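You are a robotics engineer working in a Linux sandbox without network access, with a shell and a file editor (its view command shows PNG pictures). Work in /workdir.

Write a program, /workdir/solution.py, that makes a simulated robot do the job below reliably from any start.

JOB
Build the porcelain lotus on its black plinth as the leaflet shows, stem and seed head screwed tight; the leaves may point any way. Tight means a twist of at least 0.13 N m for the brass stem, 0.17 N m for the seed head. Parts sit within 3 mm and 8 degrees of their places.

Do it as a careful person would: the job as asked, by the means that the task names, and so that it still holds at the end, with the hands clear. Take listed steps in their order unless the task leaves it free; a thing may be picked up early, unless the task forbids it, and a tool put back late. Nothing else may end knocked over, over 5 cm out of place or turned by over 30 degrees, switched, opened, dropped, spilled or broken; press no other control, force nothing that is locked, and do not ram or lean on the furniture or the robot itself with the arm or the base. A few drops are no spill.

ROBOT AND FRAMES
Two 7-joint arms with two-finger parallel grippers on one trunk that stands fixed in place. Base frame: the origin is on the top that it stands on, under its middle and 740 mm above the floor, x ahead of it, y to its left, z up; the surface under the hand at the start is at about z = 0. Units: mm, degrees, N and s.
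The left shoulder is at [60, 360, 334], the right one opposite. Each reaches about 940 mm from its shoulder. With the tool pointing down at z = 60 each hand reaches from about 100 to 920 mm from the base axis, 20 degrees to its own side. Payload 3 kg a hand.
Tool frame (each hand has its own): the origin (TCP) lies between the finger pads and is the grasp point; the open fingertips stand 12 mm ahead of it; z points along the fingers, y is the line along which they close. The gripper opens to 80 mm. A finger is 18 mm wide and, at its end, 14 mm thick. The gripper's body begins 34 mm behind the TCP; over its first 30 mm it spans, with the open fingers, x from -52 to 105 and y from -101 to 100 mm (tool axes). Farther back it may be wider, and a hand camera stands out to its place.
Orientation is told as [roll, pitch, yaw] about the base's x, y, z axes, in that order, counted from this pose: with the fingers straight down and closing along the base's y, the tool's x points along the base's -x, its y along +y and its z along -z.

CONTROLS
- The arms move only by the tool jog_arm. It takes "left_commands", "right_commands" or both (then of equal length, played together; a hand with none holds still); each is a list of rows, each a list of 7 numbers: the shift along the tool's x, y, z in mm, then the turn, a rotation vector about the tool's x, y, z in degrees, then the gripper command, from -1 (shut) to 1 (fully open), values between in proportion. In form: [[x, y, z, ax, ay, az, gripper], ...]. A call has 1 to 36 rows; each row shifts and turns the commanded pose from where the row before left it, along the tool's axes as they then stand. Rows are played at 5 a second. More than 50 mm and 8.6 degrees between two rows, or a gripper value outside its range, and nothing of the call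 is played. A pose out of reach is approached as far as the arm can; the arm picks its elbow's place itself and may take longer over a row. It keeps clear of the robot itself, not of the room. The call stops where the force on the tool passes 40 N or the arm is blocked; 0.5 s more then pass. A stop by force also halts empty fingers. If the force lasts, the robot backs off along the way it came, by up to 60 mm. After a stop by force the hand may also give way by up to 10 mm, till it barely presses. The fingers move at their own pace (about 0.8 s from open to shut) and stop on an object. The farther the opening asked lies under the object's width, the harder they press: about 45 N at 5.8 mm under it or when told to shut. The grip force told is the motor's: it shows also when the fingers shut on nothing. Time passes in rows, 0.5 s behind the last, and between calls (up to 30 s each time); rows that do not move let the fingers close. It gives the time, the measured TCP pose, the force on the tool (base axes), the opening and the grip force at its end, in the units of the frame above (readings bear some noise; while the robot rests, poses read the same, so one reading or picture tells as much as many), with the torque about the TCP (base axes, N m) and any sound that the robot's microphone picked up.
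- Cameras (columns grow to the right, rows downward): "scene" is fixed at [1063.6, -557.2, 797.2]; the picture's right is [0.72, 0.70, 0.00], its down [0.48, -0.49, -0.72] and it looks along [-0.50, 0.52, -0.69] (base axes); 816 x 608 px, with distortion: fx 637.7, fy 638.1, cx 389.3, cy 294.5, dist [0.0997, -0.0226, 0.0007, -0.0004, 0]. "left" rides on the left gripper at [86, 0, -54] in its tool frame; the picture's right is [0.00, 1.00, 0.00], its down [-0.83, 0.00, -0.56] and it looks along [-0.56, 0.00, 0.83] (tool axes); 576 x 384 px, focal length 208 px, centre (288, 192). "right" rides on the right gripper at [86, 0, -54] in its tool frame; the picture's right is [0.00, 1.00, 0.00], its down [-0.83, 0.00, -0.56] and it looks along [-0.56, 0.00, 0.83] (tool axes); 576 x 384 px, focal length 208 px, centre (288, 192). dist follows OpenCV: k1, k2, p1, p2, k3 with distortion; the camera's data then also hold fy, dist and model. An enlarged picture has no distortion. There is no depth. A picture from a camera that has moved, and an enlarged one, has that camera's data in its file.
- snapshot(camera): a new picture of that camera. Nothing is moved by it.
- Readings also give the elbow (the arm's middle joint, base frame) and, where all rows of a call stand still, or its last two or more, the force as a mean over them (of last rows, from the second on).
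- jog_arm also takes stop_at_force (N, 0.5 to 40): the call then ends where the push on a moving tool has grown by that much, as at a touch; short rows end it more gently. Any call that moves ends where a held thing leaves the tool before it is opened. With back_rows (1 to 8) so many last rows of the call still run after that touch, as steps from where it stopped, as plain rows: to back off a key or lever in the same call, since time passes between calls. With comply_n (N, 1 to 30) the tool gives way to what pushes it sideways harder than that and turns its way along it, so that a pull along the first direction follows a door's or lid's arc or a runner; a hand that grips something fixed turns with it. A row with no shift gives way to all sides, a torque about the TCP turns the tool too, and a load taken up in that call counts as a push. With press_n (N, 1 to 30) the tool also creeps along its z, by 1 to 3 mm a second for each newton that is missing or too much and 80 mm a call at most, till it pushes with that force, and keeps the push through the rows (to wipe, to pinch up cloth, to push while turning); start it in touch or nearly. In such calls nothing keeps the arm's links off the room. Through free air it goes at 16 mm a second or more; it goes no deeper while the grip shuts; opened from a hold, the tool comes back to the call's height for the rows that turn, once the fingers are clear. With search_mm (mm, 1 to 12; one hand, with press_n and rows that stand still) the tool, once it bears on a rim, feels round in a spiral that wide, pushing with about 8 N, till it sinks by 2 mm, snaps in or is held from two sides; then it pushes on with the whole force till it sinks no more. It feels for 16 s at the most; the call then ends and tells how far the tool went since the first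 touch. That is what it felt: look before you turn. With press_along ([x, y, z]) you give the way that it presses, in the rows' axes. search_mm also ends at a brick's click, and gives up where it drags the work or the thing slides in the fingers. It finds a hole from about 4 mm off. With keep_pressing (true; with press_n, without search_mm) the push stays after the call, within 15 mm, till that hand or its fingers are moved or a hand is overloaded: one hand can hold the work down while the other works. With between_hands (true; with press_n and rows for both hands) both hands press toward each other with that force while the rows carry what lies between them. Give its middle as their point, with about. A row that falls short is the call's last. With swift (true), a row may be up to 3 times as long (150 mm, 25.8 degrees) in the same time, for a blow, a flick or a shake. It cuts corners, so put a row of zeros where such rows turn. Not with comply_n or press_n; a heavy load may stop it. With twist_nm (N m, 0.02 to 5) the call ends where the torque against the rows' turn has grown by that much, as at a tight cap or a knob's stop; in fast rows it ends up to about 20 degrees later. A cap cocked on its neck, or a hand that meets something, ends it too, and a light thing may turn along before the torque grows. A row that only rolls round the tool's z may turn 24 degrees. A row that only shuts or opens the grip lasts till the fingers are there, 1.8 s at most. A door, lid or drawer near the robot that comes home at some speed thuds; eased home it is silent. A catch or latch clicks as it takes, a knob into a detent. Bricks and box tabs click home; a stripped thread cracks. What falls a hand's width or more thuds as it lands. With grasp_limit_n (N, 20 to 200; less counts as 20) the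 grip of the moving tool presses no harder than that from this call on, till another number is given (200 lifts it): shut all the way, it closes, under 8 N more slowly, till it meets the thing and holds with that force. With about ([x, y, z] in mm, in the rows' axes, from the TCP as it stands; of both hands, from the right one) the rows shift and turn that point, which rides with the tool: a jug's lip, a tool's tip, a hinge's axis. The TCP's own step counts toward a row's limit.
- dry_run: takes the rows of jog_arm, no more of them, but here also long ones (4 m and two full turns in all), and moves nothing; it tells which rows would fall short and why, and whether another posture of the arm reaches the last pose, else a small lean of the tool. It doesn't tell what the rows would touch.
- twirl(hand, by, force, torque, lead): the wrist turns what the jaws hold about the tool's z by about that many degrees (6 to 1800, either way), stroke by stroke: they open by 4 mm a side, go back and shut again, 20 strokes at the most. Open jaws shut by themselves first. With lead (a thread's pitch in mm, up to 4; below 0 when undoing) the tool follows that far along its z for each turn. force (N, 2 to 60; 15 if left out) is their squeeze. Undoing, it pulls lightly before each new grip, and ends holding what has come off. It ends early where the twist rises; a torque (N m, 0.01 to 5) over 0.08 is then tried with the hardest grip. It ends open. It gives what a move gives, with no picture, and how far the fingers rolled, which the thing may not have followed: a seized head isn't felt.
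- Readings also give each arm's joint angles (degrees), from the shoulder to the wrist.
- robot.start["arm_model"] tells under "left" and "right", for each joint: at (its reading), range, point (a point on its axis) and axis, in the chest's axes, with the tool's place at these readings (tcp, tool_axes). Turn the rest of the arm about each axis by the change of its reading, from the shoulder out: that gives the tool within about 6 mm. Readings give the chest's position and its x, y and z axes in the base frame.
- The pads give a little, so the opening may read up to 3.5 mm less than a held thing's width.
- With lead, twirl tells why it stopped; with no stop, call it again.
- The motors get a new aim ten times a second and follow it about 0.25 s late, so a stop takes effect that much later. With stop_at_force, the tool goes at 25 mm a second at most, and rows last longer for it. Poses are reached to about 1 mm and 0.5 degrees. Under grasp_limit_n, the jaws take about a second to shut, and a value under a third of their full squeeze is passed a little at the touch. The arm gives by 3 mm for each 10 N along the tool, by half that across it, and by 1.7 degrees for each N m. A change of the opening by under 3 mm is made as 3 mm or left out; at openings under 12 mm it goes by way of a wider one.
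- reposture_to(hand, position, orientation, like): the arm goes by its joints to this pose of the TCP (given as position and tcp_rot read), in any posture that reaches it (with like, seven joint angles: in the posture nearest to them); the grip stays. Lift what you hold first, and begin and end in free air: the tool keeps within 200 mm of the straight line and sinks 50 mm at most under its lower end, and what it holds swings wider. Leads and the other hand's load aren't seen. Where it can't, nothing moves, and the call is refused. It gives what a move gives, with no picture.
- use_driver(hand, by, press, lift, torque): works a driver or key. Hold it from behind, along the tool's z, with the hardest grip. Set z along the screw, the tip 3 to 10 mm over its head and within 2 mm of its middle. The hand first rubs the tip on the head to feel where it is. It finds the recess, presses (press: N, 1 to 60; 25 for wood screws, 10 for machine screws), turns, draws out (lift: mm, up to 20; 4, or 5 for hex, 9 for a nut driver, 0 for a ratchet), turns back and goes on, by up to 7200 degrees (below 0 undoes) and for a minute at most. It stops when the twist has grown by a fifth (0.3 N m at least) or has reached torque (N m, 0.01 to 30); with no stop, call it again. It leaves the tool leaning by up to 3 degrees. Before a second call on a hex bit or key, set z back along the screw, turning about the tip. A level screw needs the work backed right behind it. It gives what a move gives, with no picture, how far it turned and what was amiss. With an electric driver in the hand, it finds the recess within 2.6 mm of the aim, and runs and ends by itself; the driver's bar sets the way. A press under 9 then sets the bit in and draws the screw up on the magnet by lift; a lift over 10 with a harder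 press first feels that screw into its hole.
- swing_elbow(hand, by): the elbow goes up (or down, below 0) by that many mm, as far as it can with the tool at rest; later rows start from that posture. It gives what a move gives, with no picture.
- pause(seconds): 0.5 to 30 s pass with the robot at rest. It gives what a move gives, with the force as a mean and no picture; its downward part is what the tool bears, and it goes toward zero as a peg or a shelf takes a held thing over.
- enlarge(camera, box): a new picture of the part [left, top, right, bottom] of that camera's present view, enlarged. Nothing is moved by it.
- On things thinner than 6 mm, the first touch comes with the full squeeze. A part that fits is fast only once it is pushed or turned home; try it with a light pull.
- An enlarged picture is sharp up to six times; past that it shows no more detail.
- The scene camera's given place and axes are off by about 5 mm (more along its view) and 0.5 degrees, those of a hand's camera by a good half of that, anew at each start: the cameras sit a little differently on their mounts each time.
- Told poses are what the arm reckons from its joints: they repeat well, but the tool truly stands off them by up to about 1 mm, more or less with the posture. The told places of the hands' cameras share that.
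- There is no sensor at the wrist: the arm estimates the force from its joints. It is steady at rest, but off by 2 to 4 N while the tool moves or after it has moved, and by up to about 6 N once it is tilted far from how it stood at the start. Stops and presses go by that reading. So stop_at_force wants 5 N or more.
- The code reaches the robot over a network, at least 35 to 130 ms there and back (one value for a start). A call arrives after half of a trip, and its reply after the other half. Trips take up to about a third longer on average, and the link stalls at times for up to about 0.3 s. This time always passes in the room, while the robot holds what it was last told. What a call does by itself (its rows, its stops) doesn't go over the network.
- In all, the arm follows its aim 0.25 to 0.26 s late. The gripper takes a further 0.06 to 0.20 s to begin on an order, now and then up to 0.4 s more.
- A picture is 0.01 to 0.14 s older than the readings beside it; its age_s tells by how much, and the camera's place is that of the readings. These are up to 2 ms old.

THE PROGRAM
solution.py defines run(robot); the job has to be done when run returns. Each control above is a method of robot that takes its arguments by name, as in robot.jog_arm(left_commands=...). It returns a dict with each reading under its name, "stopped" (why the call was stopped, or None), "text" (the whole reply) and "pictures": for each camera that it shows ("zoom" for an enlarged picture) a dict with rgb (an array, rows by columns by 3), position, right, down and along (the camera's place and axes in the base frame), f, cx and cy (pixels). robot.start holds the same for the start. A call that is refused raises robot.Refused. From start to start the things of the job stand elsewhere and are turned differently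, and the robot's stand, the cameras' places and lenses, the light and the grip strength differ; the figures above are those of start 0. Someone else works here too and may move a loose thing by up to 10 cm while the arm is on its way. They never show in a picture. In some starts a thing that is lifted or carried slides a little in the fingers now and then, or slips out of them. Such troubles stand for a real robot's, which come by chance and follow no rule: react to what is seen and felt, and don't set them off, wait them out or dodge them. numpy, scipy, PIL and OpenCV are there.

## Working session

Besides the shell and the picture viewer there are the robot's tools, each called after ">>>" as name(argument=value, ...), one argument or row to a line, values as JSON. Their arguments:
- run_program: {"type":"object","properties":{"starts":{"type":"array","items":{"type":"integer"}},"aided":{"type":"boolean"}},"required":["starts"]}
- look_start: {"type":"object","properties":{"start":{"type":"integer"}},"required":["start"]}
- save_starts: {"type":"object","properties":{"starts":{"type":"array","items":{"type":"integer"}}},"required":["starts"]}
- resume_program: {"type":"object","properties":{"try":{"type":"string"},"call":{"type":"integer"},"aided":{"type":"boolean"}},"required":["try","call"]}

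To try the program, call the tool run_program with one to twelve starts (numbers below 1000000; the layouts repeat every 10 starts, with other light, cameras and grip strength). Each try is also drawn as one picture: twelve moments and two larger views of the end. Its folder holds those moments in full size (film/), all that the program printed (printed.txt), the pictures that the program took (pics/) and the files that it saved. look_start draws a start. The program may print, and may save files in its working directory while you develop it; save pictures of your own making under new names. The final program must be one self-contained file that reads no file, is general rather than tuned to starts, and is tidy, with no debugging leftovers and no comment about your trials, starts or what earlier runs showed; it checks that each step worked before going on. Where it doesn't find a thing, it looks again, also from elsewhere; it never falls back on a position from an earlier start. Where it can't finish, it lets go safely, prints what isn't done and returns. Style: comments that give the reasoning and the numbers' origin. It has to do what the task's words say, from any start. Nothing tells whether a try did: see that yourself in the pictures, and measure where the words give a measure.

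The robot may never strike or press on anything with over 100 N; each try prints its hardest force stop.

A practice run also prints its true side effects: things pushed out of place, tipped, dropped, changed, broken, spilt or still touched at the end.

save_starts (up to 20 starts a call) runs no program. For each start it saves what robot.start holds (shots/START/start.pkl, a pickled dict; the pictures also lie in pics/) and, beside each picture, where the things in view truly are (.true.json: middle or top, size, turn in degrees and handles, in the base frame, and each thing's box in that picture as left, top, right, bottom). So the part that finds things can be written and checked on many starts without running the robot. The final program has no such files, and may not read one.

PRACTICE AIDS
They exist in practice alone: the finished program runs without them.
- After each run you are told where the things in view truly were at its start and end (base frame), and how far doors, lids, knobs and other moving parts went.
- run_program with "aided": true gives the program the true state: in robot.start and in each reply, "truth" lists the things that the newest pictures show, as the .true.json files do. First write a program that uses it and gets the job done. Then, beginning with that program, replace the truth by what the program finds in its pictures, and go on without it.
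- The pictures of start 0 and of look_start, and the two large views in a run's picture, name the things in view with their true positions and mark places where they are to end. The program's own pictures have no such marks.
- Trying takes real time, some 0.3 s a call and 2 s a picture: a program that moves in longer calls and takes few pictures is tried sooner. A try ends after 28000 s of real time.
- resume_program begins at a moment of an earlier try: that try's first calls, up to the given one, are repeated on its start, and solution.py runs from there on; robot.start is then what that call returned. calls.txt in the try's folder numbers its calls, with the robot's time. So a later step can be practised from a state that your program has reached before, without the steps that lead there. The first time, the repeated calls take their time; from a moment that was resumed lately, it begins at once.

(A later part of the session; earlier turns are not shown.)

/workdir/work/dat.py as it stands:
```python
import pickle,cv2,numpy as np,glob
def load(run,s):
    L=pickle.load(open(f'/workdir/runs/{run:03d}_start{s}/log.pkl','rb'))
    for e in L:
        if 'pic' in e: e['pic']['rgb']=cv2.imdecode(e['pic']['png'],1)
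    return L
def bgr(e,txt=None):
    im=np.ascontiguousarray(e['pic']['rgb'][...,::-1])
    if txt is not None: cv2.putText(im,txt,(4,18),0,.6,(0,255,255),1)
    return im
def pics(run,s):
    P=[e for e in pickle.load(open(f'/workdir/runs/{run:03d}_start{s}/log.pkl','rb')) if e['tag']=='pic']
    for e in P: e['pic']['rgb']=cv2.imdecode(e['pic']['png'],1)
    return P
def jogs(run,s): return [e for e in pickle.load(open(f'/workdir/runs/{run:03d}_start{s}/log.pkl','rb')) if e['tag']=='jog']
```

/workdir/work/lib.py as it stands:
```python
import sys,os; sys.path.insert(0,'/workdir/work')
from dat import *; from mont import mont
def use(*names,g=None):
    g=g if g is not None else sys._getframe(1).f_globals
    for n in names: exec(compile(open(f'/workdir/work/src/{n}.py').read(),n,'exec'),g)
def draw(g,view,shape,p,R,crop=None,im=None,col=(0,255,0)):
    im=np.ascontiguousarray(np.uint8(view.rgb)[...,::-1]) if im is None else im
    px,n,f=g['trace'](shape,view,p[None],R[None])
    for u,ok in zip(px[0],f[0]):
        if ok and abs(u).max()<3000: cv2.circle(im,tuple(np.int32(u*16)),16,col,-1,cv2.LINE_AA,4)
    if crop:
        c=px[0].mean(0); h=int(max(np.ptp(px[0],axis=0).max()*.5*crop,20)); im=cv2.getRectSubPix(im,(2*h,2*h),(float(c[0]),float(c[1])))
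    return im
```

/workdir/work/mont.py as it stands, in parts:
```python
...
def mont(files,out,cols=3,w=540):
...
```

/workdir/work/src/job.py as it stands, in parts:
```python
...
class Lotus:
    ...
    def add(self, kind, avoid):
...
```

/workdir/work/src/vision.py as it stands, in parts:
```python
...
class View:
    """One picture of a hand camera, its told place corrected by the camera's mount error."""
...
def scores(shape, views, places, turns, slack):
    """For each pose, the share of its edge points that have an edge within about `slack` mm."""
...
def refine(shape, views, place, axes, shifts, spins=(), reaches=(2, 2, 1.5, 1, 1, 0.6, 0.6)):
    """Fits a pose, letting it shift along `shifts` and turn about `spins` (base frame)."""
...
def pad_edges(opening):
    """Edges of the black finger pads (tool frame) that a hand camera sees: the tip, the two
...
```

View /workdir/work/a.png

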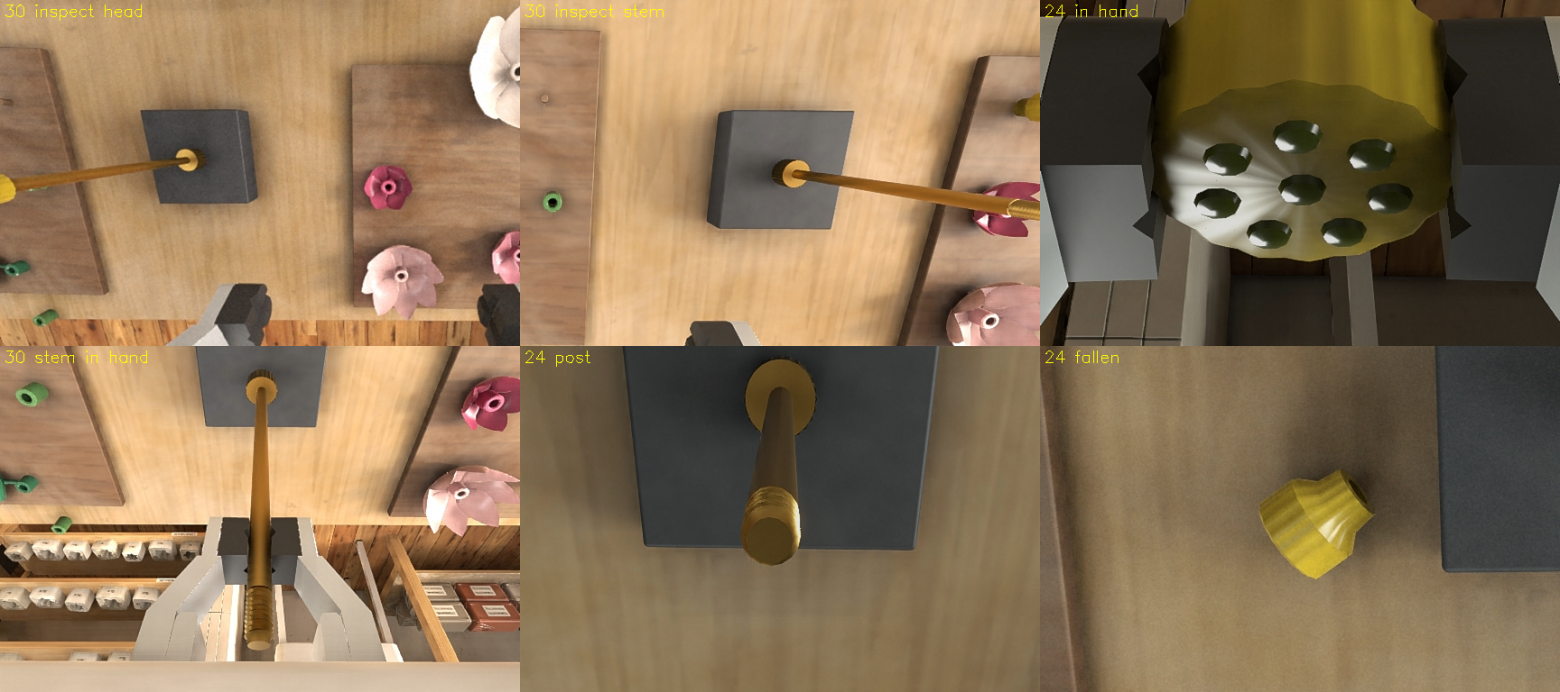

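```bash
cd /workdir/work && python3 - <<'E'
from lib import *
import pickle
J=jogs(16,27)
for e in J:
    if e['hand']=='left' and 194<e['clock']<243: print(round(e['clock']),e['ctx'],e['r']['left_position'], e['r']['left_tcp_rot'][2], e['r']['left_joint angles'], e['r']['left_elbow'])
S=pickle.load(open('/workdir/shots/0/start.pkl','rb'))
for k,v in S['arm_model']['left'].items(): print(k,v)
E
ls /workdir/runs /workdir/shots
```

```text
195 find [356.7, 227.5, 263.8] 0.0 [10.5, -23.1, 9.7, 150.5, 10.5, 71.8, 13.7] [8.8, 354.9, 657.0]
198 pick_up [347.7, 299.7, 93.9] -0.1 [-25.5, -9.1, 46.2, 173.6, 27.4, 14.4, -6.4] [90.9, 308.9, 655.0]
199 pick_up [347.4, 297.8, 68.4] -0.1 [-39.3, 0.8, 49.5, 173.7, -6.1, 5.7, 16.3] [145.1, 348.1, 649.0]
201 pick_up [347.0, 299.6, 37.2] -0.1 [-20.9, 13.0, 15.9, 165.8, -65.5, 3.4, 60.0] [207.0, 391.9, 624.1]
202 pick_up [347.0, 299.7, 33.4] 0.4 [-20.1, 13.8, 15.5, 165.2, -65.6, 4.4, 61.0] [210.9, 392.1, 622.2]
203 pick_up [347.4, 298.9, 34.8] -0.1 [-20.6, 13.6, 15.9, 165.4, -65.2, 3.8, 59.9] [210.0, 392.0, 623.1]
204 pick_up [346.3, 299.8, 33.5] -0.2 [-20.1, 13.8, 15.1, 165.3, -66.5, 3.7, 60.8] [210.9, 392.0, 621.9]
205 pick_up [346.3, 299.8, 33.4] -0.2 [-18.6, 13.9, 13.4, 165.0, -69.4, 3.3, 63.6] [212.1, 391.0, 621.0]
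206 pick_up [346.6, 299.6, 53.6] -0.1 [-29.5, 7.4, 27.9, 170.0, -47.1, 4.6, 45.1] [176.9, 382.0, 638.0]
209 pick_up [346.3, 298.2, 256.1] -0.2 [-18.5, -49.4, 33.9, 167.4, 29.0, 60.0, -10.6] [-110.9, 254.0, 591.9]
212 approach [532.9, -6.6, 254.2] -0.2 [-17.9, 25.0, 60.9, 112.3, -25.7, 57.6, 54.7] [244.0, 343.9, 604.1]
212 approach [532.0, -6.6, 244.6] -0.2 [-17.3, 25.6, 60.0, 112.9, -26.5, 56.5, 55.2] [247.2, 343.0, 601.0]
214 approach [474.3, -7.7, 244.5] -0.1 [-23.2, 17.4, 67.2, 122.7, -20.5, 52.4, 55.9] [205.1, 339.0, 625.9]
214 thread [472.8, -7.2, 237.0] -0.2 [-22.5, 18.1, 66.5, 123.2, -21.3, 51.6, 56.4] [208.0, 340.1, 624.1]
215 thread [473.3, -7.8, 238.2] 0.7 [-22.5, 17.9, 66.4, 123.2, -21.0, 51.3, 57.1] [207.0, 339.1, 625.0]
216 thread [472.7, -7.3, 236.8] 0.7 [-22.6, 17.8, 66.5, 123.5, -21.0, 51.1, 57.0] [207.0, 339.1, 625.0]
217 thread [472.2, -7.8, 230.7] 0.2 [-21.5, 18.3, 65.4, 123.8, -22.2, 50.3, 57.5] [210.1, 338.0, 623.1]
218 thread [474.5, -7.7, 245.4] 0.2 [-23.1, 17.0, 67.0, 122.8, -19.8, 52.1, 55.6] [203.0, 337.8, 627.0]
219 approach [531.5, -5.5, 254.3] 0.6 [-17.3, 24.0, 59.9, 112.7, -24.7, 57.2, 54.9] [240.1, 340.9, 606.1]
220 approach [532.9, -6.9, 244.6] 0.2 [-16.2, 25.2, 58.8, 112.7, -25.8, 56.4, 55.1] [245.9, 341.0, 602.0]
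221 approach [474.0, -5.3, 245.1] 0.7 [-23.6, 16.5, 67.3, 123.3, -19.7, 51.7, 56.0] [201.1, 338.0, 628.2]
222 thread [472.9, -5.6, 237.2] -2.4 [-23.6, 16.0, 67.2, 125.4, -21.8, 48.2, 54.6] [197.8, 338.1, 628.9]
223 thread [472.7, -5.8, 237.3] -2.5 [-23.5, 15.7, 67.1, 125.5, -22.0, 48.0, 54.8] [197.0, 337.2, 629.0]
224 thread [471.5, -6.0, 230.9] -2.6 [-22.6, 16.3, 66.1, 126.0, -22.9, 47.1, 55.4] [199.9, 336.9, 628.1]
225 thread [473.3, -5.4, 245.0] -2.1 [-24.4, 14.4, 67.9, 125.3, -20.2, 48.4, 53.8] [189.9, 335.0, 632.1]
226 approach [531.9, -8.4, 255.2] -2.1 [-16.6, 26.2, 59.9, 110.1, -23.7, 60.6, 51.5] [249.0, 342.0, 598.8]
227 approach [531.6, -8.8, 244.0] -2.2 [-15.8, 26.9, 58.9, 110.8, -24.6, 59.3, 52.0] [252.9, 341.1, 596.0]
228 approach [472.7, -2.9, 244.7] -2.4 [-25.3, 14.3, 68.6, 125.6, -20.1, 48.6, 53.3] [190.0, 335.8, 633.2]
229 thread [473.6, -4.7, 237.6] -1.6 [-23.2, 17.4, 66.7, 123.8, -20.5, 50.9, 54.2] [204.8, 340.0, 626.2]
230 thread [474.3, -3.5, 237.3] -1.6 [-23.4, 17.3, 66.7, 123.9, -20.5, 50.8, 54.0] [204.8, 340.0, 626.2]
231 thread [473.0, -3.9, 237.2] -1.6 [-22.8, 17.4, 66.4, 123.6, -20.7, 51.4, 54.3] [206.0, 339.0, 626.1]
232 thread [474.6, -3.7, 231.2] -1.6 [-21.9, 18.2, 65.3, 123.7, -21.5, 50.9, 54.7] [210.0, 340.1, 623.2]
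233 thread [472.8, -3.4, 244.2] -1.1 [-24.0, 15.6, 67.4, 124.1, -18.9, 50.9, 53.6] [197.0, 337.2, 630.1]
234 approach [531.8, -8.3, 255.4] -1.7 [-16.8, 24.3, 59.7, 112.2, -24.7, 57.5, 52.8] [240.9, 340.1, 605.1]
235 approach [533.5, -8.2, 244.2] -1.7 [-15.8, 25.4, 58.5, 112.4, -25.8, 56.4, 53.3] [247.0, 340.1, 601.1]
236 approach [474.9, -4.3, 244.1] -1.0 [-23.3, 16.6, 66.9, 123.2, -19.9, 51.9, 54.2] [201.0, 337.9, 628.0]
237 put_back [474.0, -4.8, 253.9] -1.1 [-24.4, 15.2, 68.1, 122.8, -18.1, 52.9, 53.1] [194.0, 337.1, 631.1]
241 put_back [347.6, 300.4, 68.9] -0.4 [-42.9, 0.7, 53.1, 173.8, -4.5, 5.7, 14.3] [143.8, 347.9, 649.0]
242 put_back [350.1, 298.4, 67.8] -0.3 [-50.4, 2.4, 55.6, 172.8, -22.7, 5.6, 27.4] [151.1, 363.2, 648.1]
at [8.83, -13.84, 8.89, 135.32, 2.45, 58.32, 16.13]
range [[-164.0, 164.0], [-99.0, 99.0], [-164.0, 164.0], [6.0, 174.0], [-164.0, 164.0], [-33.0, 179.0], [-209.0, 119.0]]
point [[60.0, 360.0, 0.0], [60.0, 360.0, 0.0], [-14.7, 371.6, 306.9], [61.6, 346.8, 326.4], [416.1, 240.4, 195.3], [416.1, 240.4, 195.3], [500.8, 215.9, 88.3]]
axis [[0.0, 0.0, -1.0], [0.1535, 0.9882, 0.0], [0.2363, -0.0367, -0.971], [0.3, 0.9532, 0.037], [-0.8179, 0.237, 0.5242], [0.2787, 0.9604, 0.0005], [-0.0012, -0.0002, 1.0]]
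slides [False, False, False, False, False, False, False]
tcp [500.9, 215.9, -11.7]
tool_axes [[-1.0, 0.0008, -0.0012], [0.0008, 1.0, 0.0002], [0.0012, 0.0002, -1.0]]
/workdir/runs:
002_start3
003_start4
004_start4
005_start4
006_start4
007_start4
008_start4
009_start4
010_start4
011_start4
012_start4
013_start0
013_start1
013_start2
013_start3
014_start20
014_start21
014_start22
014_start23
014_start24
014_start25
014_start26
014_start27
014_start28
014_start29
015_start30
015_start33
016_start21
016_start24
016_start27
016_start30
016_start33

/workdir/shots:
0
1
10
11
12
13
14
15
16
17
18
19
2
3
4
5
6
7
8
9
```

```bash
cd /workdir/work && grep 'mount' ../runs/016_start33/log.txt; awk '{t=substr($0,2,6)+0; if (t>210 && t<336) print}' ../runs/016_start33/log.txt | grep 'post\|look_in\|held\|jog' | cut -c1-170 | sed 's/stopped in row . (.* hand): the force on the tool//' | head -44; python3 - <<'E'
from lib import *
P=pics(16,33)
for n in (19,22,25,37,40,43,46,49):
    print(n,P[n]['ctx'],P[n]['p'].round(1),[(t['name'][:6],t['centre'],t['tilt']) for t in P[n]['truth'] if t['name'][:5] in('brass','plint') or 'plinth' in t['name'] or 'brass' in t['name']])
mont([bgr(P[n]) for n in (19,20,27,37)],'a.png',4,480)
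E
```

```text
[   1.2] mount right [ 0.5  -1.62 -5.81  0.   -0.   -0.14]
[   3.0] mount left [ 0.75 -0.56 -3.87 -0.   -0.   -0.2 ]
[ 164.5]    jog screw right stopped in row 2 (right hand): the torque grew by the amount [] [] [470.7, -18.4, 46.1] [-1.5, -4.1, 1.6] 23.4
[ 590.6]    jog  left stopped in row 2 (left hand): the torque grew by the amount  [] [] [463.4, -10.1, 223.6] [0.7, -1.1, -1.0] 25.5
[ 596.0]    jog  left stopped in row 3 (left hand): the torque grew by the amount  [] [] [463.1, -9.9, 224.0] [0.4, -0.3, -1.3] 25.5
[ 602.0]    jog  left stopped in row 4 (left hand): the torque grew by the amount  [] [] [463.0, -9.6, 224.3] [2.0, -0.5, -1.9] 25.5
[ 609.8]    jog  left stopped in row 3 (left hand): the torque grew by the amount  [] [] [463.5, -10.2, 224.0] [0.3, 0.0, -0.7] 25.5
[ 616.1]    jog  left stopped in row 4 (left hand): the torque grew by the amount  [] [] [463.3, -9.7, 223.8] [-1.4, 0.4, 0.3] 25.5
[ 644.1]    jog  left stopped in row 4 (left hand): the torque grew by the amount  [] [] [463.2, -9.8, 223.9] [0.1, -0.6, -0.5] 25.5
[ 232.9]   #18 look_in_hand 0.59 seed head [523.99 -11.8  233.22] ax [-1.12 -0.2  57.28] yaw -16.5 TRUE [525.0, -12.0, 244.0] yaw 86.0 tilt 0
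[ 232.9]     held seed head [ 1.39  0.18 22.1 ] ax [  0.91  -0.13 -57.29] yaw -28.8 w 25.9
[ 234.7]   #19 post [468.73 -16.3    0.  ] plinth [465.75 -12.66   0.  ]
[ 235.8]   #20 look_in_hand 0.63 seed head [468.98 -15.79 223.02] ax [-0.95 -0.47 57.29] yaw -16.6 TRUE [469.0, -16.0, 234.0] yaw 86.0 tilt 0
[ 235.8]     held seed head [ 1.22  0.24 22.17] ax [  1.03  -0.25 -57.29] yaw -32.6 w 25.9
[ 239.8]    jog thread left  changed  [] [] [470.8, -17.0, 234.5] [-0.8, -0.1, -0.3] 25.9
[ 242.0]   #21 look_in_hand 0.59 seed head [524.32 -11.22 232.43] ax [-0.36 -0.79 57.29] yaw -15.8 TRUE [525.0, -11.0, 243.0] yaw 87.0 tilt 1
[ 242.0]     held seed head [ 1.44  0.28 22.05] ax [  0.32  -0.44 -57.3 ] yaw 152.7 w 25.9
[ 243.0]   #22 post [468.98 -16.56   0.  ] plinth [465.75 -12.66   0.  ]
[ 244.2]   #23 look_in_hand 0.64 seed head [469.26 -16.86 222.71] ax [-0.67 -0.44 57.29] yaw -16.3 TRUE [470.0, -17.0, 234.0] yaw 86.0 tilt 0
[ 244.2]     held seed head [ 1.46  0.29 22.06] ax [  0.35  -0.42 -57.3 ] yaw 165.9 w 25.9
[ 247.3]    jog thread left  changed  [] [] [470.1, -17.0, 233.7] [-2.6, 0.2, -1.3] 25.9
[ 249.6]   #24 look_in_hand 0.61 seed head [525.14 -11.77 233.15] ax [-0.94 -0.54 57.29] yaw -16.9 TRUE [526.0, -12.0, 244.0] yaw 86.0 tilt 0
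[ 249.6]     held seed head [ 1.43  0.35 22.04] ax [  0.74  -0.6  -57.3 ] yaw 159.4 w 25.9
[ 250.6]   #25 post [468.71 -16.4    0.  ] plinth [465.75 -12.66   0.  ]
[ 251.7]   #26 look_in_hand 0.63 seed head [469.12 -16.84 222.99] ax [-0.71 -0.75 57.3 ] yaw -16.4 TRUE [470.0, -17.0, 234.0] yaw 86.0 tilt 0
[ 251.7]     held seed head [ 1.34  0.37 22.06] ax [  0.82  -0.67 -57.3 ] yaw 135.1 w 25.9
[ 254.8]    jog thread left  changed  [] [] [471.5, -16.6, 233.8] [-0.8, 0.5, -0.7] 25.9
[ 256.9]   #27 look_in_hand 0.60 seed head [524.35 -11.09 232.91] ax [ 2.6  -0.59 57.24] yaw -17.1 TRUE [526.0, -11.0, 244.0] yaw 86.0 tilt 4
[ 256.9]     held seed head [ 2.54  0.48 21.78] ax [ -2.45  -0.97 -57.24] yaw 52.3 w 25.9
[ 257.9]   #28 post [469.01 -16.51   0.  ] plinth [465.75 -12.66   0.  ]
[ 259.1]   #29 look_in_hand 0.35 seed head [454.46 -17.33 232.63] ax [33.99  2.48 46.07] yaw -16.4 TRUE [470.0, -17.0, 235.0] yaw 86.0 tilt 3
[ 259.1] SETBACK in look_in_hand the seed head cannot be made out in the hand
[ 290.8]   #36 look_in_hand 0.61 seed head [523.14 -14.28 233.58] ax [-0.12  0.08 57.3 ] yaw 1.6 TRUE [525.0, -14.0, 244.0] yaw 104.0 tilt 1
[ 290.8]     held seed head [ 2.6   0.07 21.36] ax [  0.15   0.11 -57.3 ] yaw 23.0 w 25.5
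[ 291.8]   #37 post [468.7  -16.73   0.  ] plinth [465.73 -12.69   0.  ]
[ 293.0]   #38 look_in_hand 0.63 seed head [469.6  -16.46 222.69] ax [-0.06  0.1  57.3 ] yaw 1.7 TRUE [471.0, -16.0, 233.0] yaw 104.0 tilt 1
[ 293.0]     held seed head [ 2.64  0.06 21.36] ax [  0.1    0.15 -57.3 ] yaw 29.7 w 25.5
[ 297.0]    jog thread left  changed  [] [] [471.5, -16.9, 234.6] [-0.2, 0.9, 0.4] 25.5
[ 299.6]   #39 look_in_hand 0.61 seed head [522.4  -11.67 234.36] ax [-0.29  0.12 57.3 ] yaw 2.1 TRUE [524.0, -12.0, 245.0] yaw 105.0 tilt 0
[ 299.6]     held seed head [ 2.38  0.02 21.43] ax [  0.15   0.19 -57.3 ] yaw 43.7 w 25.5
[ 300.6]   #40 post [468.75 -16.42   0.  ] plinth [465.73 -12.69   0.  ]
[ 302.0]   #41 look_in_hand 0.63 seed head [468.67 -16.6  222.74] ax [-0.04  0.37 57.29] yaw 2.0 TRUE [470.0, -17.0, 233.0] yaw 105.0 tilt 1
[ 302.0]     held seed head [ 2.53  0.09 21.37] ax [  0.04   0.04 -57.29] yaw 52.3 w 25.5
[ 305.8]    jog thread left  changed  [] [] [471.6, -16.8, 234.6] [-1.1, 0.0, 1.0] 25.5
[ 307.8]   #42 look_in_hand 0.60 seed head [523.61 -12.44 233.52] ax [-0.12  0.05 57.29] yaw 2.2 TRUE [525.0, -13.0, 244.0] yaw 105.0 tilt 1
[ 307.8]     held seed head [ 2.43  0.07 21.35] ax [ -0.13   0.07 -57.29] yaw 56.0 w 25.5
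[ 308.8]   #43 post [468.66 -16.66   0.  ] plinth [465.73 -12.69   0.  ]
[ 310.0]   #44 look_in_hand 0.63 seed head [468.64 -16.63 222.55] ax [ 0.05  0.11 57.28] yaw 1.7 TRUE [470.0, -17.0, 233.0] yaw 104.0 tilt 1
[ 310.0]     held seed head [ 2.57  0.07 21.3 ] ax [ -0.22   0.07 -57.28] yaw 55.7 w 25.5
[ 313.8]    jog thread left  changed  [] [] [472.6, -17.2, 234.4] [-1.2, -0.1, 0.6] 25.5
[ 315.7]   #45 look_in_hand 0.60 seed head [523.98 -12.58 233.63] ax [ 0.42  0.01 57.29] yaw 1.9 TRUE [525.0, -12.0, 244.0] yaw 105.0 tilt 1
[ 315.7]     held seed head [ 2.58  0.1  21.2 ] ax [ -0.3    0.01 -57.29] yaw 60.9 w 25.5
[ 316.8]   #46 post [468.7  -16.49   0.  ] plinth [465.73 -12.69   0.  ]
19 thread/approach/sight_post [527.1 -13.7 245. ] [('lotus ', [469.0, -16.0, 21.0], 0), ('brass ', [469.0, -16.0, 121.0], 0)]
22 thread/approach/sight_post [526.8 -12.3 245.3] [('lotus ', [469.0, -16.0, 21.0], 0), ('brass ', [469.0, -16.0, 121.0], 0)]
25 thread/approach/sight_post [527.  -12.9 245.2] [('lotus ', [469.0, -16.0, 21.0], 0), ('brass ', [469.0, -16.0, 121.0], 0)]
37 thread/approach/sight_post [528.  -12.3 245. ] [('lotus ', [469.0, -16.0, 21.0], 0), ('brass ', [469.0, -16.0, 121.0], 0)]
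40 thread/approach/sight_post [527.6 -12.8 244.9] [('lotus ', [469.0, -16.0, 21.0], 0), ('brass ', [469.0, -16.0, 121.0], 0)]
43 thread/approach/sight_post [527.9 -12.6 244.8] [('lotus ', [469.0, -16.0, 21.0], 0), ('brass ', [469.0, -16.0, 121.0], 0)]
46 thread/approach/sight_post [527.8 -12.4 244.8] [('lotus ', [469.0, -16.0, 21.0], 0), ('brass ', [469.0, -16.0, 121.0], 0)]
49 thread/approach/sight_post [527.9 -13.6 243.9] [('lotus ', [469.0, -17.0, 21.0], 0), ('brass ', [469.0, -17.0, 121.0], 0)]
```

View /workdir/work/a.png

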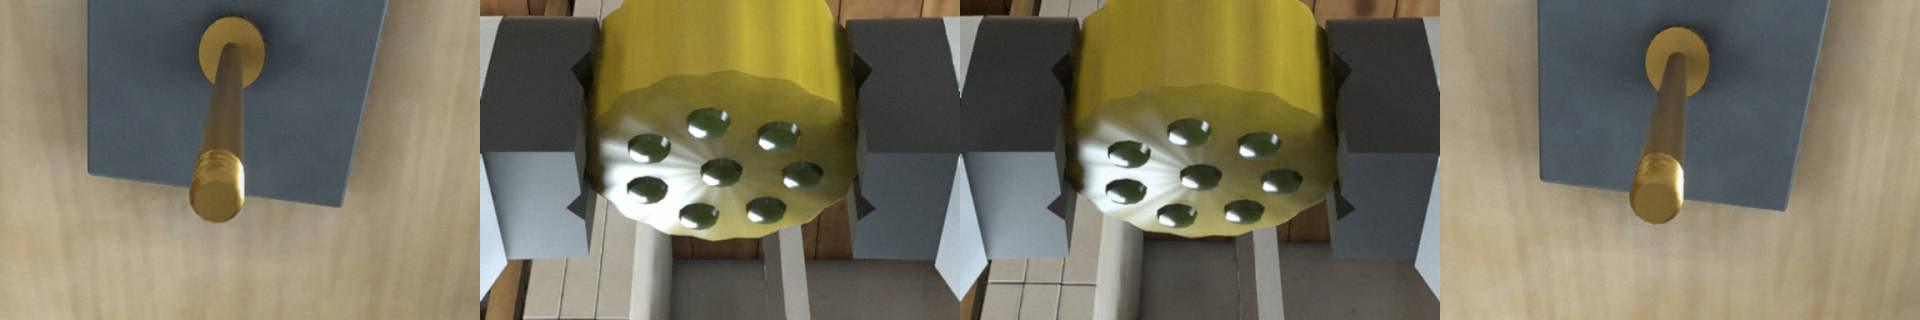

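```bash
cd /workdir/work && cat > t_pad.py <<'E'
from lib import *
use('motion','vision','parts')
np.set_printoptions(suppress=True,precision=2,linewidth=200)
ims=[]
for run,s in [(16,21),(16,24),(16,27),(16,30),(16,33),(15,30),(15,33)]:
    P=pics(run,s); seen=set()
    for e in P:
        if 'look_in_hand' in e['ctx'] and e['held'] and (e['hand'],e['held'][0]) not in seen:
            seen.add((e['hand'],e['held'][0]))
            v=View(e['pic'],e['mount']); sh=pad_edges(e['width'])
            p,R=refine(sh,[v],e['p'],e['R'],np.eye(3),(),(1.5,1,1,.5,.5))
            print(run,s,e['hand'],e['held'][0],e['width'],'pad shift in cam axes',(p-e['p'])@v.axes, round(scores(sh,[v],p[None],R[None],.2)[0],2))
            if len(ims)<4 and e['held'][0]!='stem' and s in(21,30): ims.append(draw(globals(),v,sh,e['p'],e['R']))
mont(ims,'a.png',2,760)
E
python3 t_pad.py
```

```text
16 21 right stem 8.0 pad shift in cam axes [0.18 0.45 0.73] 0.71
16 21 left seed head 26.1 pad shift in cam axes [ 0.   -0.52 -1.33] 0.5
16 24 right stem 7.9 pad shift in cam axes [0.31 0.58 1.01] 0.71
16 24 left seed head 26.1 pad shift in cam axes [ 0.16 -0.32 -0.87] 0.52
16 27 right stem 8.0 pad shift in cam axes [0.23 0.51 1.02] 0.71
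16 27 left seed head 26.0 pad shift in cam axes [ 0.06 -0.59 -1.28] 0.47
16 30 right stem 8.0 pad shift in cam axes [0.05 0.46 1.04] 0.83
16 30 left seed head 25.5 pad shift in cam axes [-0.09 -0.28 -0.83] 0.62
16 33 right stem 8.0 pad shift in cam axes [0.13 0.58 1.4 ] 0.72
16 33 left seed head 25.9 pad shift in cam axes [ 0.11 -0.48 -1.36] 0.52
15 30 right stem 8.0 pad shift in cam axes [0.01 0.37 0.86] 0.82
15 30 right bead 17.1 pad shift in cam axes [-0.04  0.1   0.22] 0.66
15 33 right stem 8.0 pad shift in cam axes [0.16 0.52 1.19] 0.72
```

View /workdir/work/a.png

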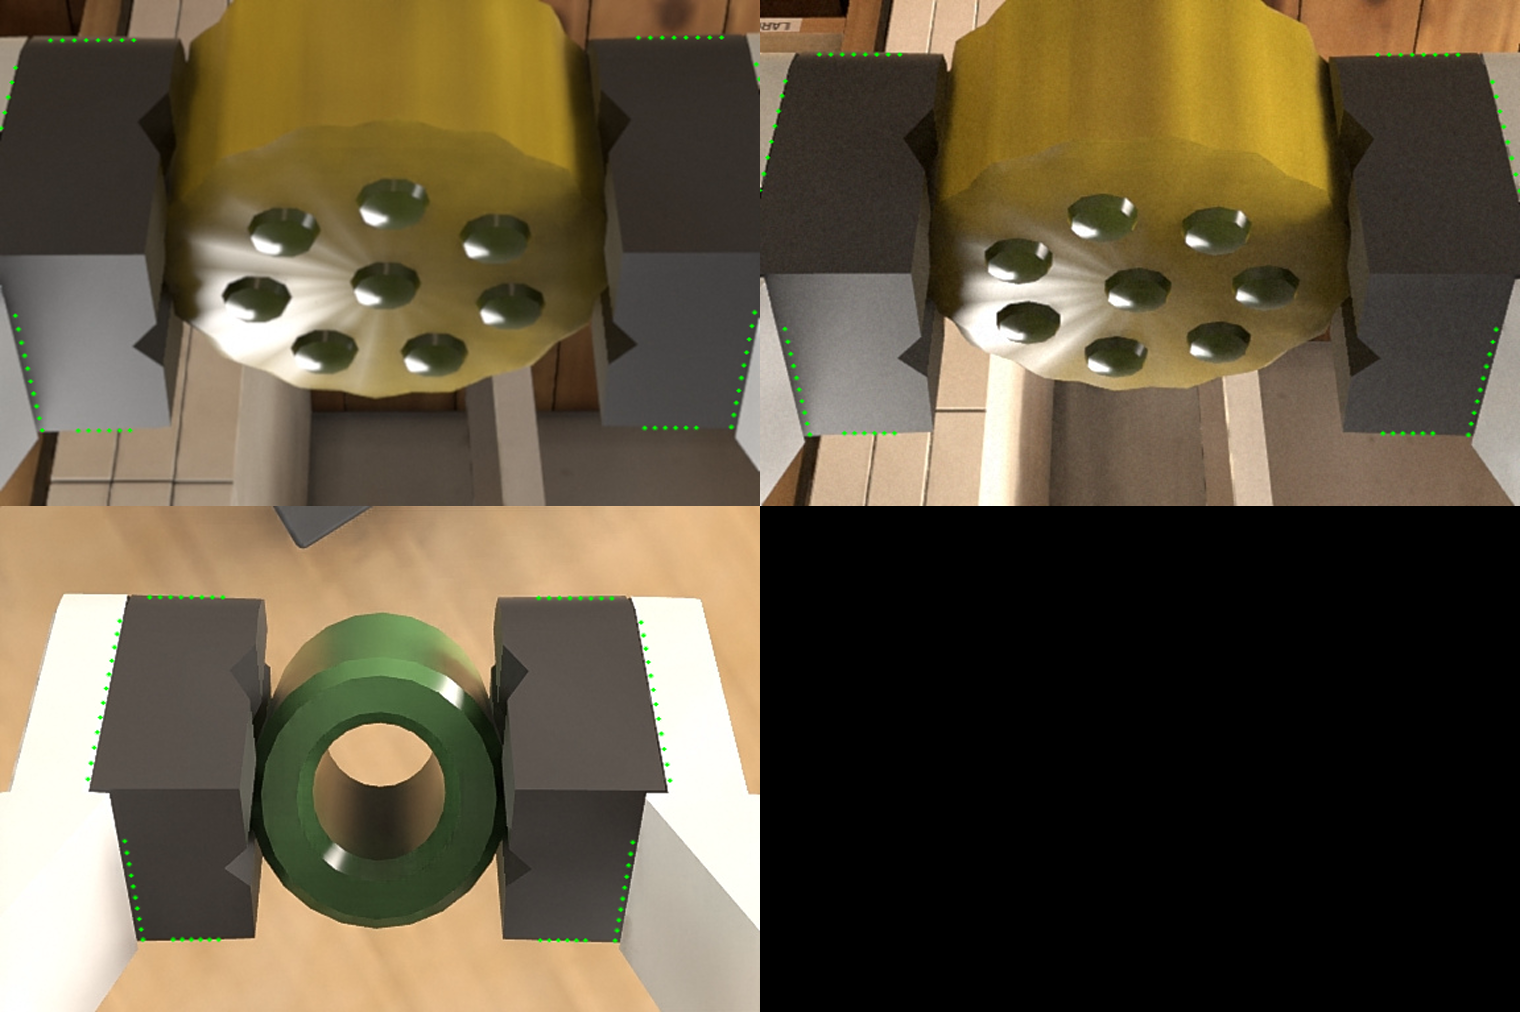

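```bash
cd /workdir/work && python3 - <<'E'
from lib import *
for s in (21,33,24):
    J=jogs(16,s); on=False; k=0
    print('start',s)
    for e in J:
        if e['ctx']=='hold_plinth': on=True
        if on and e['clock']<125:
            k+=1
            if e['ctx']=='hold_plinth' or e['ctx'] in('roll','swivel'): r=e['r']; print(round(e['clock']),e['ctx'],'L',r['left_position'],r['left_tcp_rot'],r['left_force'],'R',r['right_position'],r['right_force'])
E
```

```text
start 21
30 hold_plinth L [470.0, 39.7, 50.4] [-0.1, 68.2, 89.7] [-1.9, -0.3, -0.1] R [471.4, -9.9, 189.8] [-0.4, -0.4, 0.0]
32 hold_plinth L [472.0, 39.9, 42.7] [0.0, 68.9, 89.7] [-1.8, -0.8, 20.9] R [471.4, -9.9, 189.8] [-0.4, -0.7, 0.0]
34 swivel L [472.0, 39.9, 42.7] [0.0, 68.9, 89.7] [-1.8, -0.8, 20.9] R [470.7, -10.6, 189.6] [-0.2, -1.5, -0.2]
38 roll L [472.7, 39.0, 42.6] [0.0, 69.0, 89.7] [-1.5, -1.3, 23.4] R [471.9, -9.6, 190.3] [3.0, 0.6, 0.9]
44 roll L [472.3, 39.2, 42.6] [0.0, 68.9, 89.7] [-1.5, -1.1, 21.0] R [469.7, -9.7, 188.3] [-3.0, 0.7, -0.2]
49 roll L [471.8, 39.3, 42.6] [0.0, 68.9, 89.7] [-1.3, -1.0, 20.7] R [471.8, -9.9, 188.5] [3.1, 0.7, 1.3]
56 roll L [472.0, 39.6, 42.5] [0.0, 69.0, 89.7] [-1.3, -1.1, 22.8] R [470.0, -9.6, 188.0] [0.7, -2.5, 0.8]
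60 roll L [471.9, 39.5, 42.5] [0.0, 69.0, 89.7] [-1.3, -1.1, 23.1] R [471.8, -9.5, 187.4] [2.9, 0.9, 0.1]
66 roll L [471.7, 39.8, 42.6] [0.0, 69.0, 89.7] [-1.1, -1.7, 20.8] R [470.5, -9.9, 187.3] [-0.8, -0.9, 2.4]
71 roll L [471.7, 39.6, 42.6] [0.0, 68.9, 89.7] [-1.0, -1.6, 20.6] R [471.8, -9.4, 187.0] [3.2, 0.7, 0.8]
77 roll L [472.4, 38.9, 42.5] [0.0, 69.0, 89.7] [-1.0, -1.4, 23.4] R [470.5, -10.3, 185.6] [-0.4, -3.3, 2.1]
81 roll L [472.2, 38.9, 42.5] [0.0, 69.1, 89.7] [-1.1, -1.4, 22.8] R [471.5, -9.3, 186.0] [3.9, 0.4, 1.7]
88 roll L [472.2, 39.0, 42.4] [0.0, 69.0, 89.7] [-0.9, -1.7, 22.9] R [470.7, -11.7, 185.6] [-2.3, -5.6, 4.3]
92 roll L [472.3, 39.0, 42.4] [0.0, 69.0, 89.7] [-1.0, -1.7, 23.0] R [472.0, -9.7, 185.3] [0.1, 0.9, 0.3]
98 roll L [472.3, 39.2, 42.5] [0.0, 69.0, 89.7] [-1.0, -1.1, 23.1] R [471.0, -11.1, 185.2] [-2.8, -6.3, 3.1]
start 33
32 hold_plinth L [468.9, 38.7, 49.7] [0.4, 67.9, 89.7] [1.9, -0.9, 4.1] R [468.4, -10.0, 191.1] [2.1, 0.4, 1.0]
34 hold_plinth L [470.4, 38.0, 42.9] [-0.5, 68.4, 89.0] [1.9, -0.9, 21.2] R [469.8, -10.6, 190.5] [6.7, -0.5, -0.8]
36 swivel L [470.4, 38.2, 42.8] [0.0, 68.4, 89.5] [2.2, -1.0, 21.0] R [468.3, -11.2, 190.6] [2.5, -4.5, 0.5]
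40 roll L [470.3, 38.1, 42.7] [0.0, 68.4, 89.4] [2.0, -1.0, 20.7] R [468.0, -9.5, 191.2] [1.1, 0.8, 0.4]
47 roll L [470.3, 38.5, 42.7] [0.0, 68.4, 89.4] [1.8, -1.0, 21.2] R [468.1, -10.8, 188.0] [-4.5, -3.7, 1.9]
52 roll L [470.2, 38.5, 42.6] [0.0, 68.4, 89.4] [2.0, -1.0, 21.4] R [469.3, -9.9, 188.7] [-1.3, 0.3, 1.0]
58 roll L [470.3, 38.6, 42.7] [0.0, 68.4, 89.4] [2.0, -1.0, 21.4] R [468.3, -10.9, 186.9] [-4.6, -5.7, 4.1]
63 roll L [470.2, 38.5, 42.6] [0.0, 68.4, 89.4] [2.1, -0.9, 21.2] R [468.6, -9.4, 187.5] [-0.3, 0.4, 2.9]
70 roll L [470.3, 38.5, 42.7] [0.0, 68.4, 89.4] [1.8, -0.8, 21.4] R [467.8, -11.7, 186.7] [-6.0, -5.6, 2.5]
75 roll L [470.2, 38.5, 42.6] [0.0, 68.4, 89.4] [2.0, -0.8, 21.3] R [469.0, -10.1, 187.2] [-0.3, -0.5, 0.4]
82 roll L [470.3, 38.5, 42.7] [0.0, 68.4, 89.4] [1.9, -0.7, 21.4] R [467.7, -11.5, 186.5] [-3.2, -4.5, 0.5]
87 roll L [470.2, 38.5, 42.6] [0.0, 68.4, 89.4] [2.0, -1.1, 21.1] R [468.8, -9.4, 185.8] [-0.5, 1.0, 0.2]
92 roll L [470.3, 38.6, 42.7] [0.0, 68.4, 89.4] [1.8, -0.6, 21.8] R [467.7, -11.0, 185.5] [-5.6, -5.0, 4.2]
97 roll L [470.2, 38.5, 42.6] [0.0, 68.4, 89.4] [1.8, -0.7, 21.1] R [468.4, -10.2, 185.6] [-0.9, -1.1, 0.6]
102 roll L [470.3, 38.7, 42.8] [0.0, 68.4, 89.5] [1.6, -0.3, 22.0] R [469.4, -12.4, 186.6] [-2.3, -6.1, 5.8]
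start 24
50 hold_plinth L [470.0, 40.2, 49.6] [-0.1, 68.0, 89.5] [-0.1, 0.9, -0.2] R [471.0, -8.9, 190.1] [-0.4, -3.5, -2.7]
52 hold_plinth L [471.7, 39.1, 42.8] [-0.1, 68.6, 89.6] [0.1, 0.8, 21.0] R [471.0, -9.4, 190.0] [-0.5, -4.8, -2.8]
54 swivel L [471.7, 39.1, 42.9] [-0.1, 68.6, 89.6] [0.1, 0.9, 21.1] R [470.8, -10.1, 189.8] [-1.8, -6.2, -2.4]
58 roll L [471.7, 39.1, 42.8] [-0.1, 68.6, 89.6] [0.1, 0.8, 21.4] R [471.3, -8.1, 190.4] [-0.2, -0.3, -1.5]
64 roll L [471.7, 39.0, 42.8] [-0.1, 68.6, 89.6] [0.1, 0.8, 21.0] R [469.5, -9.0, 188.6] [-3.9, 0.4, -1.2]
68 roll L [471.7, 39.1, 42.8] [-0.1, 68.6, 89.6] [0.2, 0.8, 20.8] R [470.7, -9.2, 188.4] [-0.3, -1.7, -1.6]
74 roll L [471.7, 39.0, 42.8] [-0.1, 68.6, 89.6] [0.1, 0.8, 20.9] R [469.2, -9.0, 188.5] [-4.8, 1.3, 3.2]
79 roll L [471.7, 39.0, 42.8] [-0.1, 68.6, 89.6] [0.1, 0.9, 21.2] R [470.6, -9.5, 187.4] [-0.3, -1.2, -0.2]
86 roll L [471.7, 39.1, 42.8] [-0.1, 68.6, 89.6] [0.1, 0.9, 21.1] R [469.2, -8.5, 186.2] [-5.6, 1.7, -0.2]
90 roll L [471.7, 39.0, 42.8] [-0.1, 68.6, 89.6] [0.0, 0.9, 21.0] R [470.9, -9.2, 186.0] [0.6, -0.8, -1.6]
97 roll L [471.7, 39.0, 42.8] [-0.1, 68.6, 89.6] [0.1, 0.9, 21.1] R [469.5, -8.9, 186.7] [-3.2, -1.8, 3.3]
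101 roll L [471.7, 39.0, 42.8] [-0.1, 68.6, 89.6] [0.0, 0.8, 21.2] R [470.5, -9.8, 186.0] [0.5, -1.5, -0.9]
107 roll L [471.7, 39.0, 42.8] [-0.1, 68.6, 89.6] [-0.2, 1.0, 21.2] R [469.1, -8.8, 184.8] [-3.8, 1.2, -0.9]
112 roll L [471.7, 39.0, 42.8] [-0.1, 68.6, 89.6] [-0.1, 0.8, 21.1] R [470.9, -9.1, 185.8] [-0.4, -0.6, -1.6]
116 roll L [471.7, 39.0, 42.8] [-0.1, 68.6, 89.6] [0.0, 0.9, 21.1] R [471.1, -10.4, 185.0] [0.4, -2.2, -0.9]
```

```bash
cd /workdir/work && ls ../shots/8 ../shots/8/pics; python3 - <<'E'
from lib import *
import json,glob
ims=[cv2.imread(f'/workdir/shots/{s}/pics/000_scene.png') for s in (8,3,6,7)]
mont(ims,'a.png',2,816)
for s in range(10):
    T=json.load(open(glob.glob(f'/workdir/shots/{s}/pics/*scene.true.json')[0]))
    T=T if isinstance(T,list) else T.get('things',T)
    print(s,' '.join(f"{t['name'][:9].replace(' ','_')}({t['centre'][0]:.0f},{t['centre'][1]:.0f}{',T%d'%t['tilt'] if t.get('tilt') else ''})" for t in T))
E
```

```text
../shots/8:
pics
start.pkl

../shots/8/pics:
000_left.json
000_left.png
000_left.true.json
000_right.json
000_right.png
000_right.true.json
000_scene.json
000_scene.png
000_scene.true.json
0 lotus_pli(470,-10) stem_bead(699,-288) large_lot(611,-337) stem_bead(488,-414) small_lot(516,-329) stem_bead(495,-228) sepal_rin(395,-415) widest_pe(371,353) wide_peta(620,231) narrow_pe(590,387) smallest_(500,213) brass_ste(400,-236) seed_head(405,214) petal_boa(521,288) stem_boar(498,-308) lotus_lea(179,12)
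1 lotus_pli(470,-10) stem_bead(620,-220) large_lot(609,-326) stem_bead(432,-355) small_lot(513,-320) stem_bead(490,-220) sepal_rin(382,-416) widest_pe(397,389) wide_peta(611,232) narrow_pe(593,393) smallest_(490,220) brass_ste(395,-230) seed_head(395,226) petal_boa(515,293) stem_boar(495,-300)
2 lotus_pli(470,40) stem_bead(620,-170) large_lot(609,-276) stem_bead(555,-170) small_lot(513,-270) stem_bead(490,-170) sepal_rin(413,-347) widest_pe(400,386) wide_peta(601,289) narrow_pe(631,412) smallest_(481,271) brass_ste(395,-180) seed_head(386,273) stem_boar(495,-250) petal_boa(502,346) lotus_lea(190,40)
3 lotus_pli(470,-10) stem_bead(620,-220) large_lot(609,-326) stem_bead(587,-439,T90) small_lot(513,-320) stem_bead(490,-220) sepal_rin(408,-397) widest_pe(380,388) wide_peta(595,225) narrow_pe(568,432,T6) smallest_(475,205) brass_ste(395,-230) seed_head(544,342) stem_boar(495,-300) petal_boa(495,280)
4 lotus_pli(470,-10) stem_bead(620,-220) large_lot(608,-327) stem_bead(555,-220) small_lot(512,-321) stem_bead(490,-220) sepal_rin(425,-383) widest_pe(400,373) wide_peta(615,249) narrow_pe(544,456) smallest_(497,223) brass_ste(395,-230) seed_head(402,219) petal_boa(513,299) stem_boar(495,-300) lotus_lea(174,17)
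5 lotus_pli(470,-10) stem_bead(620,-411) large_lot(609,-326) stem_bead(555,-220) small_lot(513,-320) stem_bead(490,-220) sepal_rin(423,-416) widest_pe(392,345) wide_peta(615,238) narrow_pe(598,389) smallest_(495,217) brass_ste(395,-230) seed_head(400,215) stem_boar(495,-300) petal_boa(514,292) lotus_lea(190,-10)
6 lotus_pli(470,40) stem_bead(620,-170) large_lot(609,-276) stem_bead(555,-170) small_lot(513,-270) stem_bead(490,-170) sepal_rin(401,-350) widest_pe(351,420,T21) wide_peta(624,299) narrow_pe(617,430) smallest_(504,277) brass_ste(395,-180) seed_head(409,276) petal_boa(523,353) stem_boar(495,-250) lotus_lea(172,56)
7 lotus_pli(470,-10) stem_bead(403,-445,T90) large_lot(609,-326) stem_bead(471,-406) small_lot(513,-320) stem_bead(490,-220) sepal_rin(405,-342) widest_pe(417,433,T9) wide_peta(595,225) narrow_pe(595,366) smallest_(419,299) brass_ste(395,-230) seed_head(346,299) stem_boar(495,-300) petal_boa(495,280) lotus_lea(190,-10)
8 lotus_pli(470,-10) stem_bead(672,-370) large_lot(609,-326) stem_bead(555,-220) small_lot(513,-320) stem_bead(424,-434,T90) sepal_rin(405,-342) widest_pe(424,381) wide_peta(610,236) narrow_pe(659,382) smallest_(560,367) brass_ste(395,-230) seed_head(215,303) stem_boar(495,-300) petal_boa(508,288)
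9 lotus_pli(470,-10) stem_bead(699,-323) large_lot(609,-326) stem_bead(555,-220) small_lot(513,-320) stem_bead(521,-402) sepal_rin(410,-404) widest_pe(374,336) wide_peta(595,225) narrow_pe(607,361) smallest_(475,205) brass_ste(395,-230) seed_head(380,205) petal_boa(495,280) stem_boar(495,-300)
```

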